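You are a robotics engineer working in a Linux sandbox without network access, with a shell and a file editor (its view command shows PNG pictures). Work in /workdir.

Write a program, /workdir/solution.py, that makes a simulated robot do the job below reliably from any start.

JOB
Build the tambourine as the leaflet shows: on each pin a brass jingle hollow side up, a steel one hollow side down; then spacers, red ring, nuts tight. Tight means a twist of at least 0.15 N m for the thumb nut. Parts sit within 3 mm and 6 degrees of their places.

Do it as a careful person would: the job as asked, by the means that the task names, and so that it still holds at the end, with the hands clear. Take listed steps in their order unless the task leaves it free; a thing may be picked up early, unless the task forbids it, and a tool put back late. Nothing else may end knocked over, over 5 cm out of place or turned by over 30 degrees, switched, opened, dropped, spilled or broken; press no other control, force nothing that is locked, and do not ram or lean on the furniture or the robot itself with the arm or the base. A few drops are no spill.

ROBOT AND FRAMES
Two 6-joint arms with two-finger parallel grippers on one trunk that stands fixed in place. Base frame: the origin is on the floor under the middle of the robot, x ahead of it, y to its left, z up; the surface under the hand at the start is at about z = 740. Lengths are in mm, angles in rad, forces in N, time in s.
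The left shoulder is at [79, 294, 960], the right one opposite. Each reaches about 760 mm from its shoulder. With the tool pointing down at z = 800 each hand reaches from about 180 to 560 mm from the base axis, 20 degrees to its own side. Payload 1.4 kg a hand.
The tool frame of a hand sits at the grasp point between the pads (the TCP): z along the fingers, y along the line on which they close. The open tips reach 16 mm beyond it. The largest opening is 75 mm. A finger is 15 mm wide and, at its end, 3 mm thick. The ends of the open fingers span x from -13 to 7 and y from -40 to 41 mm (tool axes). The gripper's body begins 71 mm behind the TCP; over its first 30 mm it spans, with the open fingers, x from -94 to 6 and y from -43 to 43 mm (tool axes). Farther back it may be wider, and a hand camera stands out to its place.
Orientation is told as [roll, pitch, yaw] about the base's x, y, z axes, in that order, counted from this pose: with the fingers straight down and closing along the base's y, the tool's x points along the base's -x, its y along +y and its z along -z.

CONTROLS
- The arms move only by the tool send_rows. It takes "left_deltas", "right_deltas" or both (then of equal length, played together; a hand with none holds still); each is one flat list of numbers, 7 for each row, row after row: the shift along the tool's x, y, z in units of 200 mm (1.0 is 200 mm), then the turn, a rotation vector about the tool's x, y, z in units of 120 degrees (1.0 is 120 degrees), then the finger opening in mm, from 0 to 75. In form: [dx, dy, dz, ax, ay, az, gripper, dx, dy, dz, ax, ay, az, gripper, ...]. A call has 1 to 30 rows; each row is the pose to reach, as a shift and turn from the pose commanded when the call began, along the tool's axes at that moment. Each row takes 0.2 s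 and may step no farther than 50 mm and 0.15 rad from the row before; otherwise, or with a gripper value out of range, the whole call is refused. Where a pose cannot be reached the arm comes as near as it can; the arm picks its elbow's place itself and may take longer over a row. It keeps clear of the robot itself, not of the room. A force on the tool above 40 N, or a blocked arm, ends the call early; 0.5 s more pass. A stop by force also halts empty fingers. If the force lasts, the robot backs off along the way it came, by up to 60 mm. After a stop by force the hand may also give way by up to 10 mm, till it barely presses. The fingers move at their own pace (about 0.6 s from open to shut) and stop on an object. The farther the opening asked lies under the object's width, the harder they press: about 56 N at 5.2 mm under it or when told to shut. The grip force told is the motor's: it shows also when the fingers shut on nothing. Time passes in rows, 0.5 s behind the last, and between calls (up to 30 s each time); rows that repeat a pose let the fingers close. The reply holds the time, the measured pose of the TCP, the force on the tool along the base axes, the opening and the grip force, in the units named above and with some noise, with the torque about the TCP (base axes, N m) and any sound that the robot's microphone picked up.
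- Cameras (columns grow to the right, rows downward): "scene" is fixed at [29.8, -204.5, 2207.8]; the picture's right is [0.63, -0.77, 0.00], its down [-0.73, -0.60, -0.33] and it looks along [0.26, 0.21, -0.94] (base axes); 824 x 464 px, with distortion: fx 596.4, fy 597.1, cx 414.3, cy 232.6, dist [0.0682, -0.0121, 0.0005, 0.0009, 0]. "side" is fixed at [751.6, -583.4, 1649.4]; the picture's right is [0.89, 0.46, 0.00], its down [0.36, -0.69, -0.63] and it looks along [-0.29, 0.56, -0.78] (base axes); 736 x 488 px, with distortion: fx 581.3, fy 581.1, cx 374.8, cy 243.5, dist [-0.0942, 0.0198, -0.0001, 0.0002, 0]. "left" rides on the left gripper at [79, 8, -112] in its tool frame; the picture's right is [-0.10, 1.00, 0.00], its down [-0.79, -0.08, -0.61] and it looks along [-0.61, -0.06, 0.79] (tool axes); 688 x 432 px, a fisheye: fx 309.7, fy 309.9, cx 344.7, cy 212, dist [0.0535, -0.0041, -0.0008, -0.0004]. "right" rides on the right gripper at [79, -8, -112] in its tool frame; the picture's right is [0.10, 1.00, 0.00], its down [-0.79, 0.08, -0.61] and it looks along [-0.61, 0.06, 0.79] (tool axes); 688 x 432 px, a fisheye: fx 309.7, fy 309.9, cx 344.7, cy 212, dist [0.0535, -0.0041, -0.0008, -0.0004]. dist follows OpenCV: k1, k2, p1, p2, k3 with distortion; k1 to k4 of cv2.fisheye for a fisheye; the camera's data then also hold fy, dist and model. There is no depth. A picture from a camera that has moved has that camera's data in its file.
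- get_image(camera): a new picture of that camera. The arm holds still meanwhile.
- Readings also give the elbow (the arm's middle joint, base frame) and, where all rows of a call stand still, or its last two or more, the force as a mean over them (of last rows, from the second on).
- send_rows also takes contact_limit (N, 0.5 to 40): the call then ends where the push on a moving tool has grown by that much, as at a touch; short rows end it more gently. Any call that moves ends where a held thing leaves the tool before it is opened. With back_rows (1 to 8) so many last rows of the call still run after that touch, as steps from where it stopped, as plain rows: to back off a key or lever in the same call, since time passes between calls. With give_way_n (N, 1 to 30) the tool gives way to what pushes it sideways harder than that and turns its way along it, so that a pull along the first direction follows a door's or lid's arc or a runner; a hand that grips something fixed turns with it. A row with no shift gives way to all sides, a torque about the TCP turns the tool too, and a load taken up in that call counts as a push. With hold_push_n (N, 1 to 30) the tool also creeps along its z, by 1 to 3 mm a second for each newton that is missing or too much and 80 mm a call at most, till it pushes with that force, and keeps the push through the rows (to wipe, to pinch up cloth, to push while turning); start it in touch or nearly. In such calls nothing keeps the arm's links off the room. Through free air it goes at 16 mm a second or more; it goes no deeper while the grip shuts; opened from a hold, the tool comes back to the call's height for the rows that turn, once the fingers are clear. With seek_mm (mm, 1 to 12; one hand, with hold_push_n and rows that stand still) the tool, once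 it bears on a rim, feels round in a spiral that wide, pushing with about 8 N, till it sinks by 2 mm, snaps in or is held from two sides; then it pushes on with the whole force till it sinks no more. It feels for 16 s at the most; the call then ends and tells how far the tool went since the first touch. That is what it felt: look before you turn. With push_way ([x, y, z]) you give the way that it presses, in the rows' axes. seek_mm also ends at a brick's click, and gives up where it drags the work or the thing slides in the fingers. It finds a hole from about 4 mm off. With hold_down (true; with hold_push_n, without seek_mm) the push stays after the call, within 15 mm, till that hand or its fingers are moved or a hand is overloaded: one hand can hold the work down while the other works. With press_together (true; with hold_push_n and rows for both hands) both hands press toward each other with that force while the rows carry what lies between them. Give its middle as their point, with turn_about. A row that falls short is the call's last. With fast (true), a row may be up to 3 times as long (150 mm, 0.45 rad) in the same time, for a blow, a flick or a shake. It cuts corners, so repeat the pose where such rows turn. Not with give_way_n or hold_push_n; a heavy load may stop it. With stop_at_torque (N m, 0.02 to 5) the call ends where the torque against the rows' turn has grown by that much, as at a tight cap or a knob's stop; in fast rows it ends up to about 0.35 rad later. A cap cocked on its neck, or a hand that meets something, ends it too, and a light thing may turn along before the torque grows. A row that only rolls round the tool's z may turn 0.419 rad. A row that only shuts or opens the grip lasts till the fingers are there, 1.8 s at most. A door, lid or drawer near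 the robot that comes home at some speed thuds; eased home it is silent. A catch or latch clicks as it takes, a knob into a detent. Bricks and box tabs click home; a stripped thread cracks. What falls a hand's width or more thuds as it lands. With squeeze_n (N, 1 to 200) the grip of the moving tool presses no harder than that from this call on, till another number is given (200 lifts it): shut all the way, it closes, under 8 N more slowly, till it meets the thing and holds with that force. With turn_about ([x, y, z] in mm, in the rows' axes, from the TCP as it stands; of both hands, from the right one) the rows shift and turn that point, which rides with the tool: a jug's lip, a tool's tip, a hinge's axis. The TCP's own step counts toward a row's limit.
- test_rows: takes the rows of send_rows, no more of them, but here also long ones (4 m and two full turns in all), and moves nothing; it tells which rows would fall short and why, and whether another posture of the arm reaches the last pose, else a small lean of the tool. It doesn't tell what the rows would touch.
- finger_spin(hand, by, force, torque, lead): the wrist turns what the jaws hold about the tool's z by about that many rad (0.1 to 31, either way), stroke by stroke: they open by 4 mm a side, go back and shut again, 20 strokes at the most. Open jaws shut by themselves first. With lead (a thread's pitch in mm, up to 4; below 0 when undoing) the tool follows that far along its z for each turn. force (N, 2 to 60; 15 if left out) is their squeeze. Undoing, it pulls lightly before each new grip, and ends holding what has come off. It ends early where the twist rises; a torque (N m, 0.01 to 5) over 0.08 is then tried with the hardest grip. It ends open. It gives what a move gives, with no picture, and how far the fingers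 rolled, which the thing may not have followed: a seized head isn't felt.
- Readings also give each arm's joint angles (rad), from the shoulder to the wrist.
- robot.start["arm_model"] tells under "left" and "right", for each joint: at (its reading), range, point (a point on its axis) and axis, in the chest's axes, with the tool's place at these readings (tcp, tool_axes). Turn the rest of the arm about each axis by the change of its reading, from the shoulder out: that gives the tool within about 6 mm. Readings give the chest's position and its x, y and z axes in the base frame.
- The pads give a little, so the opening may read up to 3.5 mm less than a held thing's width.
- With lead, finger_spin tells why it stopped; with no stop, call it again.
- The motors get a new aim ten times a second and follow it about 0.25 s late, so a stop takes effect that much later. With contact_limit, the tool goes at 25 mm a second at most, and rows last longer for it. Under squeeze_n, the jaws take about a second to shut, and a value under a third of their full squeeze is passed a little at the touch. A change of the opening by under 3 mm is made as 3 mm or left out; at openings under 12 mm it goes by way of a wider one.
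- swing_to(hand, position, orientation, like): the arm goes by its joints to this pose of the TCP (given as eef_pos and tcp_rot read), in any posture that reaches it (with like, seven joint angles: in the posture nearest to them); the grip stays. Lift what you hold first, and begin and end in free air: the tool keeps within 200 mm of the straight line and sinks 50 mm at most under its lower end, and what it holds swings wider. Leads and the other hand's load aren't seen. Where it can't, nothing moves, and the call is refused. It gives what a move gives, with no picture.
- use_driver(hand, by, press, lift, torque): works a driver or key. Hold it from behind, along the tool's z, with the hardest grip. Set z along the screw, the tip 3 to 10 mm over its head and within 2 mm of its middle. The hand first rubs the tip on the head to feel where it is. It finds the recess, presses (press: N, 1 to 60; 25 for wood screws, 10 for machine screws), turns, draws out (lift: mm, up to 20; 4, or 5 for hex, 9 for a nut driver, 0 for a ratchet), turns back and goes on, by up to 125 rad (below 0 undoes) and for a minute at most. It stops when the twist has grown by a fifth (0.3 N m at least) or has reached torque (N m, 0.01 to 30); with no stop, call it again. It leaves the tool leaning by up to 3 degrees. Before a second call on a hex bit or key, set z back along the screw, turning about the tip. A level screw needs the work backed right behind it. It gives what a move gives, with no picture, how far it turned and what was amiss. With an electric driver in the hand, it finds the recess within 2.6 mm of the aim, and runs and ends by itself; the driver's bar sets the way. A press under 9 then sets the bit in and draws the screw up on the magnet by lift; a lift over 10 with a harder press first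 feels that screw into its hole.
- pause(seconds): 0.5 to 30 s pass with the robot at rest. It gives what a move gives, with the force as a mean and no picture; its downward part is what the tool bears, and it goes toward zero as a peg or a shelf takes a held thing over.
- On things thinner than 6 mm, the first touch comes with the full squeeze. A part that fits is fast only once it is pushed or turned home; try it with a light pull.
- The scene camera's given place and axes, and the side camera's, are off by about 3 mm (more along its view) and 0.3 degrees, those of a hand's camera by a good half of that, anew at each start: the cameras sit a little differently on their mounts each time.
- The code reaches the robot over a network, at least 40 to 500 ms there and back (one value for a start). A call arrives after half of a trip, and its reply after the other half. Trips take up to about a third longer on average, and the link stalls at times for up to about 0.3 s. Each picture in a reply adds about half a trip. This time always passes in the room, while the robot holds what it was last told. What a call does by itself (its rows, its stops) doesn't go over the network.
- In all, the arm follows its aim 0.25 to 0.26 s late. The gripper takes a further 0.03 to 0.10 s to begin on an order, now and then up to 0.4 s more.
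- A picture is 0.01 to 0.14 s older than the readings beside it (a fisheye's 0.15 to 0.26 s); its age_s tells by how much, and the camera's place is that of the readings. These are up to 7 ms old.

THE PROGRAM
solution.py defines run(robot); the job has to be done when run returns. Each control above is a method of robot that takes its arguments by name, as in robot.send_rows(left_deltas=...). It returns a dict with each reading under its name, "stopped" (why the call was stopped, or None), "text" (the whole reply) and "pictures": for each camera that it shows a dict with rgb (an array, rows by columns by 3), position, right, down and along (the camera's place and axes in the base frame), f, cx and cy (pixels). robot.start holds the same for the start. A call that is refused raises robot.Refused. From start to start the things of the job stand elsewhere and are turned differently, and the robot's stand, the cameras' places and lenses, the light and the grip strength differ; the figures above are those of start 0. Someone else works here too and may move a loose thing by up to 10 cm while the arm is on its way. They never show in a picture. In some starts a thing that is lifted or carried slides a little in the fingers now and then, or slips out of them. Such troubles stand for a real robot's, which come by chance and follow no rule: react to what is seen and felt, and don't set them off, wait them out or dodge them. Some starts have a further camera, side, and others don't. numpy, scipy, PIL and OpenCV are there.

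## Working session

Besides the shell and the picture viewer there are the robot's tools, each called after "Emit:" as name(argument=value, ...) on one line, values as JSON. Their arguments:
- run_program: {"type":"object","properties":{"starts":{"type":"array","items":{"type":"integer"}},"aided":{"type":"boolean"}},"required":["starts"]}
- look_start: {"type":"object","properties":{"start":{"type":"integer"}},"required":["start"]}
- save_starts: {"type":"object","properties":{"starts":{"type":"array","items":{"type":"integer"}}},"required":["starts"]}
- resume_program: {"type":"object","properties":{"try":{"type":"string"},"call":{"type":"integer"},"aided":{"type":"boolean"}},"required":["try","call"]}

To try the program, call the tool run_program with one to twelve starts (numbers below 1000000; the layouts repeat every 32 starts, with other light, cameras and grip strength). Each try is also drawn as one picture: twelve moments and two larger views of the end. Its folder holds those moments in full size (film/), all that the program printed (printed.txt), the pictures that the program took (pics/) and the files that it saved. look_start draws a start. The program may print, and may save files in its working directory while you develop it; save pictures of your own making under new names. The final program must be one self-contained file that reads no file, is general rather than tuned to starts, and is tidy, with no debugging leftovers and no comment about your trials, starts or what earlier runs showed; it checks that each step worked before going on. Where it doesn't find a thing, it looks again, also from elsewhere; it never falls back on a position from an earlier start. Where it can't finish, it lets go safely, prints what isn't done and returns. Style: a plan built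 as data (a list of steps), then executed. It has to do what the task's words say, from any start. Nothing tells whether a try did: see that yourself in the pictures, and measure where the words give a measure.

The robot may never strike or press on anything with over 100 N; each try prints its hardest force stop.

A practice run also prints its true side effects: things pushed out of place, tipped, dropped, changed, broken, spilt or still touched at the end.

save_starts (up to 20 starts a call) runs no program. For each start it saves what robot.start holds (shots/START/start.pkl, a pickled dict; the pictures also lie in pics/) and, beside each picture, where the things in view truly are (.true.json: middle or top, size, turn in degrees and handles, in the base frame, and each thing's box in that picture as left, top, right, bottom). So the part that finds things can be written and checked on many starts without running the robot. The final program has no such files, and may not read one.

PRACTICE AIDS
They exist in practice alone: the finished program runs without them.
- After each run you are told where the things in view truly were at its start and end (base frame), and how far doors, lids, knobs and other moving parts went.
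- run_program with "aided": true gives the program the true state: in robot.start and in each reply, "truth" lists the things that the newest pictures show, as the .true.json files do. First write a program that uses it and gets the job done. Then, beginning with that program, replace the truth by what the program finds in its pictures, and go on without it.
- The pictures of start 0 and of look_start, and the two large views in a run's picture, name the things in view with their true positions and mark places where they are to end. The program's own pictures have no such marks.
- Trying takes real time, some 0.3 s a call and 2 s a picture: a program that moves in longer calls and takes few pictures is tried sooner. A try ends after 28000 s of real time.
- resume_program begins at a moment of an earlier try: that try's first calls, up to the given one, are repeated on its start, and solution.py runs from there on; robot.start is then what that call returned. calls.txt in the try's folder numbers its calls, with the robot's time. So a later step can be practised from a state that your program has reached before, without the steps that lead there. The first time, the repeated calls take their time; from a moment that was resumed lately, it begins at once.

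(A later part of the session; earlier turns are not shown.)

```bash
cd /workdir && ls && wc -l src/*.py
```

```text
__pycache__
build.sh
dev
pics
runs
shots
solution.py
src
start0
  116 src/10_geometry.py
   31 src/15_parts.py
   85 src/20_view.py
   61 src/25_spot.py
  297 src/30_fit.py
  342 src/40_arm.py
  267 src/50_bench.py
  334 src/60_job.py
  218 src/70_rings.py
  133 src/80_nuts.py
   69 src/90_plan.py
 1953 total
```

```bash
cd /workdir && cat src/10_geometry.py src/15_parts.py src/20_view.py
```

```text
import contextlib
import copy
import functools
import itertools
from collections import namedtuple

import cv2
import numpy as np
from scipy.optimize import least_squares
from scipy.spatial.transform import Rotation

# ---------------------------------------------------------------------------------------- geometry

UP = np.array([0.0, 0.0, 1.0])
FINGERS_DOWN = np.diag([-1.0, 1.0, -1.0])
norm = np.linalg.norm


class Trouble(Exception):
    """A step did not come out as it should."""


def turn(vector):
    """Rotation matrix of a rotation vector."""
    return cv2.Rodrigues(np.asarray(vector, float))[0]


def turn_of(matrix):
    """Rotation vector of a rotation matrix."""
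    return Rotation.from_matrix(matrix).as_rotvec()


def attitude(heading, lean):
    """Tool axes with the fingers leaning from straight down toward the heading."""
    return turn(heading * UP) @ turn([0, -lean, 0]) @ FINGERS_DOWN


def ray(angle):
    """Level unit vector(s) at the given angle(s)."""
    angle = np.asarray(angle, float)
    return np.stack([np.cos(angle), np.sin(angle), 0 * angle], -1)


def bearing(vector):
    return np.arctan2(vector[1], vector[0])


def wrap(angle, period=2 * np.pi):
    return (angle + period / 2) % period - period / 2


def at_height(point, z):
    return np.array([point[0], point[1], z], float)


def gap(a, b):
    """Level distance between two points."""
    return float(np.hypot(a[0] - b[0], a[1] - b[1]))


class Chain:
    """Kinematics of one arm, from the robot's own model of it."""

    USED = [0, 1, 3, 4, 5, 6]
    WEIGHT = np.array([1, 1, 1, 200, 200, 200.0])

    def __init__(self, model, chest):
        self.rest, self.range, points, axes = (
            np.array(model[key], float)[self.USED] for key in ("at", "range", "point", "axis"))
        self.points = points + chest
        self.axes = axes / norm(axes, axis=1)[:, None]
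        self.tcp = np.array(model["tcp"]) + chest
        self.tool = Rotation.from_matrix(np.array(model["tool_axes"]).T).as_matrix()

    def frames(self, q):
        """Tool position and axes, and each joint's point and axis."""
        R, t = np.eye(3), np.zeros(3)
        points, axes = np.empty((6, 3)), np.empty((6, 3))
        for i in range(6):
            points[i], axes[i] = R @ self.points[i] + t, R @ self.axes[i]
            R = R @ turn(self.axes[i] * (q[i] - self.rest[i]))
            t = points[i] - R @ self.points[i]
        return R @ self.tcp + t, R @ self.tool, points, axes

    def pose(self, q):
        return self.frames(q)[:2]

    def load(self, q):
        """Roughly the torque (N m) that the arm's own weight puts on each joint."""
        p, R, points, axes = self.frames(q)
        torque = np.zeros(6)
        for place, joints in ((points[2], 2), (points[3], 3), (p - 120 * R[:, 2], 6)):
            arms = place - points[:joints]
            torque[:joints] += (arms[:, 0] * axes[:joints, 1] - arms[:, 1] * axes[:joints, 0]) / 100
        return torque

    def jacobian(self, q, point=np.zeros(3)):
        """Position and axes at a point that rides with the tool, and their rates per joint."""
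        p, R, points, axes = self.frames(q)
        p = p + R @ point
        return p, R, np.vstack([np.cross(axes, p - points).T, axes.T])

    def solve(self, p, R, q, margin=0.0):
        """Joint angles near q for the pose, and the miss that is left (mm)."""
        q, last = np.array(q, float), np.inf
        for count in range(40):
            here, axes, rates = self.jacobian(q)
            error = np.r_[p - here, turn_of(R @ axes.T)] * self.WEIGHT
            miss = norm(error)
            if miss < 0.01 or (count > 8 and last - miss < 0.002 * miss):
                break
            rates = rates * self.WEIGHT[:, None]
            step = np.linalg.solve(rates.T @ rates + 25 * np.eye(6), rates.T @ error)
            step *= min(1, 0.5 / np.abs(step).max())
            q, last = np.clip(q + step, self.range[:, 0] + margin, self.range[:, 1] - margin), miss
        return q, miss


# ------------------------------------------------------------------------------- the parts (in mm)

TABLE = 740.0
WORKTOP = 165.0, 850.0, 720.0  # nearest and farthest x, and widest y, at which parts are looked for
BOARD = 10.0  # thickness of the board on which the jingles are kept
CROSSING = 850.0  # height at which a hand passes over everything
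RING_OUT, RING_IN, BOLT_CIRCLE = 98.0, 76.0, 87.0
BLACK_HEIGHT, RED_HEIGHT = 12.0, 10.0
BLACK_BEVEL, RED_BEVEL = 1.5, 2.3
STUD_RADIUS, STUD_TOP = 3.0, 47.0
PIN_RADIUS, PIN_TOP = 1.5, 34.7
POST_STEP = 2 * np.pi / 9
STUDS, PINS = (0, 3, 6), (1, 2, 4, 5, 7, 8)
RED_SEAT = 28.0

# A round part's origin is the middle of the wall that the fingers hold. Its wall is twice `half` high and
# the lower mouth of its hole lies `mouth` above the origin. The origin lies `stored` above the table where
# the part is kept, `fallen` above it on the bare mat, and `seat` above it in the tambourine. Where it is kept,
# the fingertips may reach `room` below the origin. `tip` is the height of the post that it goes on; with its
# mouth `sink` lower than that, it is on the post.
Part = namedtuple("Part", "radius half mouth stored fallen seat room tip sink")
PARTS = {
    "brass jingle": Part(22.5, 0.9, -4.4, 22.1, 4.1, 16.2, 10.5, PIN_TOP, 4.5),
    "steel jingle": Part(22.5, 0.9, 3.1, 18.9, 0.9, 18.2, 8.0, PIN_TOP, 4.5),
    "spacer": Part(8.0, 8.0, -8.0, 8.0, 8.0, 20.0, 5.0, STUD_TOP, 4.0),
    "nut": Part(11.6, 5.0, -9.5, 9.5, 9.5, 47.5, 6.0, STUD_TOP, 2.0),
}
# Height above the origin at which a part's hole shows, and the hole's radius.
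EYES = {"brass jingle": (-3.7, 2.4), "steel jingle": (4.0, 2.4), "spacer": (7.8, 3.5), "nut": (5.6, 3.3)}


# ---------------------------------------------------------------------------------------- pictures

def sample(image, pixels):
    """Interpolated image values at an array (rows, columns, 2) of pixel positions."""
    pixels = pixels.astype(np.float32)
    return cv2.remap(image, pixels[..., 0], pixels[..., 1], cv2.INTER_LINEAR)


class View:
    """A picture with its camera's lens and place."""

    def __init__(self, picture):
        self.image = picture["rgb"].astype(np.float32)
        self.focal = np.array([picture["f"], picture["fy"]])
        self.middle = np.array([picture["cx"], picture["cy"]])
        self.dist = np.array(picture["dist"])
        self.fisheye = picture["model"] == "fisheye"
        self.p = np.array(picture["position"], float)
        self.R = Rotation.from_matrix(np.array([picture[k] for k in ("right", "down", "along")]).T).as_matrix()
        self.free = np.zeros(self.image.shape[:2], np.float32)
        self.free[3:-3, 3:-3] = 1
        if self.fisheye:
            rows, columns = np.indices(self.free.shape)
            self.free[np.hypot(columns - self.middle[0], rows - self.middle[1]) > 335] = 0
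        smooth = np.log(cv2.GaussianBlur(self.image, (0, 0), 0.8) + 6)
        green = smooth[..., 1] - smooth[..., 0]
        greens = green[(green > 0.17) & (self.free > 0)]
        self.matness = green / (np.median(greens) if greens.size > 500 else 0.35)

    def colours(self):
        return colours(self)

    def pixels(self, points):
        """Where points of the base frame lie in the picture."""
        X, k = (points - self.p) @ self.R, self.dist
        if self.fisheye:
            r = np.hypot(X[..., 0], X[..., 1]) + 1e-9
            t = np.minimum(np.arctan2(r, X[..., 2]), 1.8)
            scale = t * np.polyval([*k[3::-1], 1], t * t) / r
            return X[..., :2] * scale[..., None] * self.focal + self.middle
        x, y = X[..., 0] / X[..., 2], X[..., 1] / X[..., 2]
        r2 = np.minimum(x * x + y * y, 1.5)
        scale = np.polyval([k[4], k[1], k[0], 1], r2)
        return np.stack([x * scale + 2 * k[2] * x * y + k[3] * (r2 + 2 * x * x),
                         y * scale + 2 * k[3] * x * y + k[2] * (r2 + 2 * y * y)], -1) * self.focal + self.middle

    def told_in(self, frame):
        """The same picture with its camera's place told in another frame (position, axes)."""
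        view = copy.copy(self)
        view.p, view.R = frame[1].T @ (self.p - frame[0]), frame[1].T @ self.R
        return view

    def cover(self, mask, corners, margin):
        """Blank out in the mask what a convex body with these corners hides."""
        pairs = (corners[:, None] + corners[None]) / 2
        hull = cv2.convexHull(np.round(self.pixels(pairs.reshape(-1, 3))).astype(np.int32))
        cv2.fillConvexPoly(mask, hull, 0)
        cv2.polylines(mask, [hull], True, 0, 2 * margin + 1)


def gripper_bodies(opening):
    """Corners (tool frame) of the convex parts of the gripper: two fingers and the rail."""
    half = opening / 2
    finger = np.array([[x, half + y, z] for x, y, z in (
        (7, 0, 17), (7, 3, 17), (-5, 0, 17), (-5, 3, 17), (8, 0, -62), (8, 25, -62), (8, 22, -48),
        (-72, 0, -62), (-72, 25, -62))], float)
    wide = max(half + 25, 45)
    rail = np.array([[x, y, z] for x in (-94, 8) for y in (-wide, wide) for z in (-65, -100)], float)
    return [finger, finger * [1, -1, 1], rail]


def plan_view(view, layer, centre, z, half, step):
    """A layer of the picture drawn onto the level plane z: values, their visibility, and the points."""
    grid = np.arange(-half, half + 1e-6, step)
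    points = np.stack(np.broadcast_arrays(centre[0] + grid[:, None], centre[1] + grid[None], z), -1)
    pixels = view.pixels(points)
    return sample(layer, pixels), sample(view.free, pixels), points


def radii(half, step):
    grid = np.arange(-half, half + 1e-6, step)
    return np.hypot(grid[:, None], grid[None])
```

```bash
cd /workdir && cat src/25_spot.py src/30_fit.py
```

```text
# ------------------------------------------------------------------------- spotting things roughly

def ramp(value, none, full):
    return np.clip((value - none) / (full - none), 0, 1).astype(np.float32)


def colours(view):
    """How much each pixel looks like each material, from 0 to 1."""
    smooth = np.log(cv2.GaussianBlur(view.image, (0, 0), 0.6) + 6)
    yellow, level, matness = smooth[..., 1] - smooth[..., 2], smooth[..., 1], view.matness
    mat = ramp(matness, 0.4, 0.7) * ramp(matness, 2.2, 1.6)
    wide = max(view.image.shape) / 30
    level = level - cv2.GaussianBlur(level * mat + 1e-3 * np.median(level), (0, 0), wide) / cv2.GaussianBlur(
        mat + 1e-3, (0, 0), wide)
    plain = ramp(matness, 0.75, 0.45) * ramp(matness, -0.7, -0.35) * ramp(yellow, 0.45, 0.3)
    red = ramp(matness, -1.0, -2.0) * ramp(yellow, 1.0, 0.7)
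    brass = ramp(yellow, 0.65, 0.95) * ramp(matness, 0.3, 0)
    wood = ramp(matness, 0.1, -0.25) * ramp(yellow, 0.25, 0.38) * (1 - brass) * (1 - red)
    return {"mat": mat, "red": red, "brass": brass, "ground": np.maximum(mat, wood),
            "dark": ramp(level, -0.5, -0.85) * (1 - red) * (1 - brass), "pale": plain * ramp(level, -0.75, -0.45),
            "dull": np.maximum(plain * ramp(level, 0.1, -0.3), ramp(level, -0.7, -1.0) * (1 - red) * (1 - brass))}


# kind: height seen, its colour and radii, the colour and radii of its surroundings
LOOKS = {
    "pin ring": (8, "dull", (79, 95), "mat", (50, 70)),
    "red ring": (8, "red", (79, 95), "mat", (50, 70)),
    "brass jingle": (21, "brass", (5, 19), "ground", (29, 39)),
    "steel jingle": (21, "pale", (5, 19), "ground", (29, 39)),
    "spacer": (9, "pale", (0, 7), "mat", (17, 25)),
    "nut": (11, "dark", (0, 9), "mat", (20, 28)),
}


def spot(view, kind, centre, reach, least=0.4):
    """Places within reach of the centre where the picture shows such a thing, the likeliest first."""
    height, colour, core, ground, around = LOOKS[kind]
    step = 4.0 if "ring" in kind else 2.0
    size = np.ceil(max(core[1], around[1]) / step) * step
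    layers = np.dstack([view.colours[colour], view.colours[ground]])
    layers, free, points = plan_view(view, layers, centre, TABLE + height, reach + size, step)
    score, r = 1.0, radii(size, step)
    for index, (inner, outer) in enumerate((core, around)):
        kernel = (r >= inner) & (r <= outer)
        kernel = (kernel / kernel.sum()).astype(np.float32)
        seen = cv2.filter2D(free, -1, kernel, borderType=cv2.BORDER_CONSTANT)
        share = cv2.filter2D(layers[..., index] * free, -1, kernel, borderType=cv2.BORDER_CONSTANT) / np.maximum(
            seen, 0.25 if "ring" in kind else 0.6)
        score = score * (share if index == 0 else np.clip(share, 0, 1) ** (4 if ground == "mat" else 2))
    score = cv2.GaussianBlur(score * (norm(points[..., :2] - centre[:2], axis=2) < reach), (0, 0), 1)
    score *= (points[..., 0] > WORKTOP[0]) & (points[..., 0] < WORKTOP[1]) & (np.abs(points[..., 1]) < WORKTOP[2])
    places = []
    while score.max() > least:
        best = points[np.unravel_index(score.argmax(), score.shape)]
        near = norm(points - best, axis=2)
        weights = np.clip(score - 0.7 * score.max(), 0, None) * (near < 10)
        places.append((at_height((points * weights[..., None]).sum((0, 1)) / weights.sum(), TABLE), score.max()))
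        score[near < 1.2 * core[1] + 10] = 0
    return places


# ------------------------------------------------------------------------ fitting outlines to edges

class Pose:
    """Place and axes of a part (origin on its axis, z along it), and how well a picture bears it out."""

    def __init__(self, t, R=np.eye(3), share=0.0, count=0, weight=None):
        self.t, self.R = np.array(t, float), R
        self.share, self.count, self.weight = share, count, weight

    def place(self, points):
        return points @ self.R.T + self.t

    def post(self, index, z):
        """Point at height z on one of the nine posts or holes of a ring."""
        return self.place(BOLT_CIRCLE * ray(index * POST_STEP) + z * UP)

    @property
    def yaw(self):
        return bearing(self.R[:, 0])


def wall_outline(eye, radius, low, high, bevel, facing=1, count=120):
    """Outline of a round wall with rounded edges, seen from the eye: points, tangents, outward directions, weights.

    Where the wall itself is in view its foot bounds it. A wall that mirrors the mat shows no foot
    (low is None): there the top edge serves, for the rough fit alone.
    """
    out = ray(np.arange(count) * 2 * np.pi / count)
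    along = np.cross(UP, out)
    outward = facing * np.cross(along, eye - radius * out - high * UP)
    outward /= norm(outward, axis=1)[:, None]
    top = outward[:, 2] > 0
    heights = np.where(top, high - bevel, high - bevel if low is None else low + bevel)
    points = (radius - facing * bevel) * out + heights[:, None] * UP + bevel * outward
    return points, along, outward, np.where(top, 1.0, 0.0 if low is None else 0.3)


def join(*outlines):
    return tuple(np.concatenate(column) for column in zip(*outlines))


def ring_outline(low=None, top=BLACK_HEIGHT, bevel=BLACK_BEVEL, hidden=()):
    """Outline of a ring, less what lies behind the level discs (middle, radius) in `hidden`."""
    def outline(eye):
        edges = join(wall_outline(eye, RING_OUT, low, top, bevel, 1, 240),
                     wall_outline(eye, RING_IN, low, top, bevel, -1, 190))
        points, shown = edges[0], np.ones(len(edges[0]), bool)
        for middle, radius in hidden:
            passing = points + (eye - points) * ((middle[2] - points[:, 2]) / (eye[2] - points[:, 2]))[:, None]
            shown &= norm(passing - middle, axis=1) > radius
        return tuple(column[shown] for column in edges)

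    return outline


RED_OUTLINE = ring_outline(0.0, RED_HEIGHT, RED_BEVEL)


def black_edge(inside, outside, inside_matness, outside_matness):
    return (outside_matness > 0.55) & (inside_matness < 0.7 * outside_matness) & (inside_matness > -0.6)


def red_edge(inside, outside, inside_matness, outside_matness):
    return (inside_matness < -1.2) & (outside_matness > 0.4 * inside_matness)


def find_edges(view, points, along, outward, reach, test):
    """Search across the outline, reach pixels each way, for the edge that passes the colour test."""
    start = view.pixels(points)
    tangent = view.pixels(points + 0.5 * along) - start
    tangent /= norm(tangent, axis=1)[:, None] + 1e-9
    normal = tangent[:, ::-1] * [1, -1]
    normal *= np.sign((normal * (view.pixels(points + 0.5 * outward) - start)).sum(1))[:, None]
    offsets = np.arange(-reach - 3, reach + 3.01, 0.5)
    line = start[:, None] + normal[:, None] * offsets[:, None]
    colour = sum(sample(view.image, line + k * tangent[:, None]) for k in (-1, 0, 1)) / 3
    matness, free = sample(view.matness, line), sample(view.free, line) > 0.99
    x = np.arange(-5, 6) / 2
    slope = (x * np.exp(-x * x / 1.5)).astype(np.float32)
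    change = cv2.filter2D(colour, -1, slope[None] / slope[slope > 0].sum())
    if test is steel_edge:  # steel mirrors light and dark, so only the change of hue tells its edge
        change = 2 * (change - change.mean(2, keepdims=True))
    strength = norm(change, axis=2)
    inside, outside = np.s_[:, 1:-11], np.s_[:, 11:-1]
    middle, before, after = strength[:, 6:-6], strength[:, 5:-7], strength[:, 7:-5]
    seen = free[inside] & free[outside]
    good = seen & (middle >= before) & (middle >= after) & (middle > 8) & test(
        colour[inside], colour[outside], matness[inside], matness[outside])
    score = good * middle / (1 + (offsets[6:-6] / (reach + 1)) ** 2)
    best = np.arange(len(start)), score.argmax(1)
    shift = offsets[6:-6][best[1]] + 0.25 * (before[best] - after[best]) / np.minimum(
        before[best] - 2 * middle[best] + after[best], -1e-6)
    return start + normal * shift[:, None], normal, good[best], seen[:, seen.shape[1] // 2]


def adjust(view, points, pixels, normals, weights, pose, prior, spread, scale):
    """Move the pose so that its points lie on the measured edges, held to the prior by its spread."""
    R, t = pose.R, pose.t
    for _ in range(5):
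        arms = points @ R.T
        here = view.pixels(arms + t)
        misses = ((here - pixels) * normals).sum(1)
        rates = np.stack([((view.pixels(arms + t + 0.1 * e) - here) * normals).sum(1) / 0.1
                          for e in np.eye(3)], 1)
        rates = np.hstack([np.cross(arms, rates), rates])
        w = weights / (1 + (misses / scale) ** 2) / (2 * scale) ** 2
        weight = rates.T @ (rates * w[:, None])
        away = np.r_[turn_of(R @ prior.R.T), t - prior.t]
        step = -np.linalg.solve(weight + np.diag(spread ** -2.0), rates.T @ (w * misses) + away / spread ** 2)
        R, t = turn(step[:3]) @ R, t + step[3:]
    return Pose(t, R, weight=weight), misses


def fit(view, outline, test, prior, spread, reaches, start=None, extra=None, fixed=()):
    """Fit a part's outline to the picture with narrowing searches. spread: three in rad, three in mm."""
    pose, spread = start or prior, np.array(spread, float)
    for reach in reaches:
        points, along, outward, weights = outline((view.p - pose.t) @ pose.R)
        pixels, normals, found, seen = find_edges(
            view, pose.place(points), along @ pose.R.T, outward @ pose.R.T, reach, test)
        if found.sum() + 3 * len(fixed) < 6:
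            return Pose(prior.t, prior.R)
        marks = points[found], pixels[found], normals[found], np.maximum(weights[found], 0.3 * (reach > 5))
        marks = join(marks, *fixed, *(extra(view, pose) if extra and reach < 3 else ()))
        pose, misses = adjust(view, *marks, pose, prior, spread, max(0.35, reach / 5))
    close = np.abs(misses[:found.sum()]) < 1.0
    pose.count = int((close & (weights[found] > 0)).sum())
    pose.share = (weights[found] * close).sum() / max(weights[seen | found].sum(), 1)
    return pose


def post_profile(view, pose, index, reach, bare=14.0):
    """How well a post of the pin ring shows at sideways offsets (mm) from its expected place."""
    radius, heights = (STUD_RADIUS, np.linspace(37, 45, 9)) if index in STUDS else (
        PIN_RADIUS, np.arange(bare, 31.1))
    axis = np.array([pose.post(index, z) for z in heights])
    side = np.cross(pose.R[:, 2], axis[0] - view.p)
    side /= norm(side)
    offsets = np.arange(-reach - 5, reach + 5.01, 0.125)
    line = view.pixels(axis[:, None] + side * offsets[:, None])
    rows = sample(view.free, line).min(1) > 0.99
    if rows.sum() < 7 or norm(line[0, 0] - line[-1, 0]) < 0.3 * np.ptp(heights):
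        return None
    x = np.arange(-8, 9) / 8
    slope = (x * np.exp(-x * x / 0.18)).astype(np.float32)
    edges = np.sqrt(norm(cv2.filter2D(sample(view.image, line[rows]), -1, slope[None]), axis=2)).mean(0)
    n = round(8 * radius)
    score = np.roll(edges, n) + np.roll(edges, -n) - 0.7 * (np.roll(edges, n + 8) + np.roll(edges, -n - 8))
    return offsets[40:-40], score[40:-40], heights[rows].mean(), side


def post_marks(view, pose, posts=range(9), bare=14.0):
    """The posts' sideways places in the picture, as marks for the fit."""
    marks = []
    for index in posts:
        profile = post_profile(view, pose, index, 1.8, bare)
        if profile and 0 < profile[1].argmax() < len(profile[0]) - 1 and profile[1].max() > 4:
            offsets, score, z, side = profile
            point = pose.post(index, z) + side * offsets[score.argmax()]
            pixel = view.pixels(point)
            upward = view.pixels(point + pose.R[:, 2]) - pixel
            marks.append(([BOLT_CIRCLE * ray(index * POST_STEP) + z * UP], [pixel],
                          [upward[::-1] * [1, -1] / norm(upward)], [4.0]))
    return marks


def turn_to_posts(view, pose, posts=range(9), bare=14.0):
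    """The pose turned about its axis till its posts lie on those in the picture, and how well they show."""
    best, fine = (0.0, 0.0), np.radians(np.arange(-5, 5.01, 0.2))
    for coarse in np.radians(np.arange(-60, 60, 10)):
        trial, total = Pose(pose.t, pose.R @ turn(coarse * UP)), 0 * fine
        for index in posts:
            profile = post_profile(view, trial, index, 8, bare)
            if profile:
                offsets, score, _, side = profile
                shifts = BOLT_CIRCLE * fine * (trial.R @ ray(index * POST_STEP + np.pi / 2) @ side)
                total += np.interp(shifts, offsets, score) * (1.5 if index in STUDS else 1)
        best = max(best, (total.max(), coarse + fine[total.argmax()]))
    return Pose(pose.t, pose.R @ turn(best[1] * UP)), best[0]


def hole_patch(view, pose, index, top):
    """How dark the red ring's face is round one of its holes, and the points of that patch."""
    grid = np.arange(-6.5, 6.6, 0.5)
    local = np.stack(np.broadcast_arrays(grid[:, None], grid[None], 0), -1)
    points = pose.post(index, top) + local @ pose.R.T
    pixels, r = view.pixels(points), norm(local, axis=2)
    if sample(view.free, pixels).min() < 0.99:
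        return None
    colour = sample(view.image, pixels)
    red = colour[..., 0] - colour[..., 1]
    face = np.median(red[r > 5.5])
    return (np.clip(1 - red / face, 0, 1) * (r < 6.5), points) if face > 15 else None


def hole_marks(view, pose, holes=range(9), top=RED_HEIGHT):
    """The middles of the red ring's holes in the picture, as marks for the fit."""
    marks = []
    for index in holes:
        patch = hole_patch(view, pose, index, top)
        weights = np.clip(patch[0] - 0.35, 0, 0.3) if patch else np.zeros(1)
        if weights.sum() > 8:
            pixel = view.pixels((patch[1] * weights[..., None]).sum((0, 1)) / weights.sum())
            marks.append(([BOLT_CIRCLE * ray(index * POST_STEP) + top * UP] * 2, [pixel] * 2, np.eye(2), [4.0] * 2))
    return marks


def turn_to_holes(view, pose):
    """The red ring's pose turned till its holes lie on those in the picture, and how surely the wide ones do."""
    angles = np.arange(720) * np.pi / 360
    pixels = view.pixels(pose.place(np.array([r * ray(angles) + RED_HEIGHT * UP for r in (85, 86, 87, 88, 89)])))
    colour = sample(view.image, pixels).mean(0)
    red = colour[:, 0] - colour[:, 1]
    face = np.median([np.roll(red, shift) for shift in range(-14, 15, 2)], axis=0)
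    dark = (1 - red / np.maximum(face, 10)) * (sample(view.free, pixels).min(0) > 0.99) * (face > 15)
    folded = dark.reshape(9, 80).sum(0)
    phase = sum(np.roll(folded, shift) for shift in range(-3, 4)).argmax() * np.pi / 360
    pose = Pose(pose.t, pose.R @ turn(phase * UP))
    patches = {index: hole_patch(view, pose, index, RED_HEIGHT) for index in range(9)}
    areas = {index: (patch[0] > 0.5).sum() / 4 for index, patch in patches.items() if patch}
    excess = np.zeros(3)
    for index, area in areas.items():
        excess[index % 3] += area - np.mean([areas[k % 9] for k in (index - 1, index + 1) if k % 9 in areas] or [area])
    say("holes", np.round(list(areas.values())), list(areas), excess)  # DEV
    return Pose(pose.t, pose.R @ turn(excess.argmax() * POST_STEP * UP)), (excess.max() - np.median(excess)) / 20


def bead_outline(eye):
    """Where a steel jingle's rounded rim stops showing as steel: on the near side it mirrors the ground."""
    out = ray(np.arange(120) * np.pi / 60)
    points, along = (PARTS["steel jingle"].radius - 1) * out, np.cross(UP, out)
    sight = (eye - points) / norm(eye - points, axis=1)[:, None]
    outward = np.cross(along, sight)
    outward /= norm(outward, axis=1)[:, None]
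    return points + outward * (0.8 - 0.45 * (out * sight).sum(1))[:, None], along, outward, np.ones(len(out))


def part_outline(kind):
    """Outline of a small round part: the edges of its wall, and the wall's flanks where it is tall."""
    radius, half = PARTS[kind][:2]
    radius, half, bevel = (radius, half, 0.0) if "jingle" in kind else (radius - 0.1, half - 0.1, 1.1)

    def outline(eye):
        points, along, outward, _ = wall_outline(eye, radius, -half, half, bevel, 1, int(40 + 3.5 * radius))
        edges = points, along, outward, np.ones(len(points))
        if "jingle" in kind or norm(eye[:2]) < 3 * radius:
            return edges
        out = np.repeat(ray(bearing(eye) + np.arccos(radius / norm(eye[:2])) * np.array([1, -1])), 6, axis=0)
        heights = np.tile(np.linspace(-0.7, 0.7, 6), 2)[:, None] * half
        return join(edges, (radius * out + heights * UP, 0 * out + UP, out, np.ones(12)))

    return bead_outline if kind == "steel jingle" else outline


def eye_marks(view, pose, height, radius, reach=2.0):
    """The middle of a small part's hole in the picture, as a mark for the fit."""
    step, size = 0.25, np.ceil(radius + 1.4)
    grid = np.arange(-reach - size, reach + size + 1e-6, step)
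    points = pose.place(np.stack(np.broadcast_arrays(grid[:, None], grid[None], height), -1))
    pixels = view.pixels(points)
    colour, r = np.log(sample(view.image, pixels) + 20), radii(size, step)
    inner, outer = (r < radius - 0.3), (r > radius + 0.3) & (r < size)
    kernel = (inner / inner.sum() - outer / outer.sum()).astype(np.float32)
    n = round(size / step)
    score = norm(cv2.filter2D(colour, -1, kernel), axis=2)[n:-n, n:-n]
    weights = np.clip(score - 0.8 * score.max(), 0, None)
    if score.max() < 0.15 or weights[1:-1, 1:-1].sum() < 0.97 * weights.sum():
        return []
    pixel = view.pixels((points[n:-n, n:-n] * weights[..., None]).sum((0, 1)) / weights.sum())
    return [([height * UP] * 2, [pixel] * 2, np.eye(2), [10.0] * 2)]


def yellowness(colour):
    return np.log((colour[..., 1] + 6) / (colour[..., 2] + 6))


def brass_edge(inside, outside, inside_matness, outside_matness):
    return (yellowness(inside) > 0.3) & (yellowness(inside) > yellowness(outside) + 0.12) & (inside_matness < 0.5)


def steel_edge(inside, outside, inside_matness, outside_matness):
    plain = (yellowness(inside) < 0.45) & (inside_matness > -0.6) & (inside_matness < 0.8)
    return plain & (np.ptp(outside, axis=-1) > np.ptp(inside, axis=-1) + 6)


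def spacer_edge(inside, outside, inside_matness, outside_matness):
    return ((inside[..., 0] > 1.1 * outside[..., 0]) | (outside_matness < 0.3)
            | (outside_matness > inside_matness + 0.25)) & (np.abs(inside_matness) < 1.0)


def nut_edge(inside, outside, inside_matness, outside_matness):
    return inside.max(-1) < 0.65 * outside.max(-1)


EDGES = {"brass jingle": brass_edge, "steel jingle": steel_edge, "spacer": spacer_edge, "nut": nut_edge}
```

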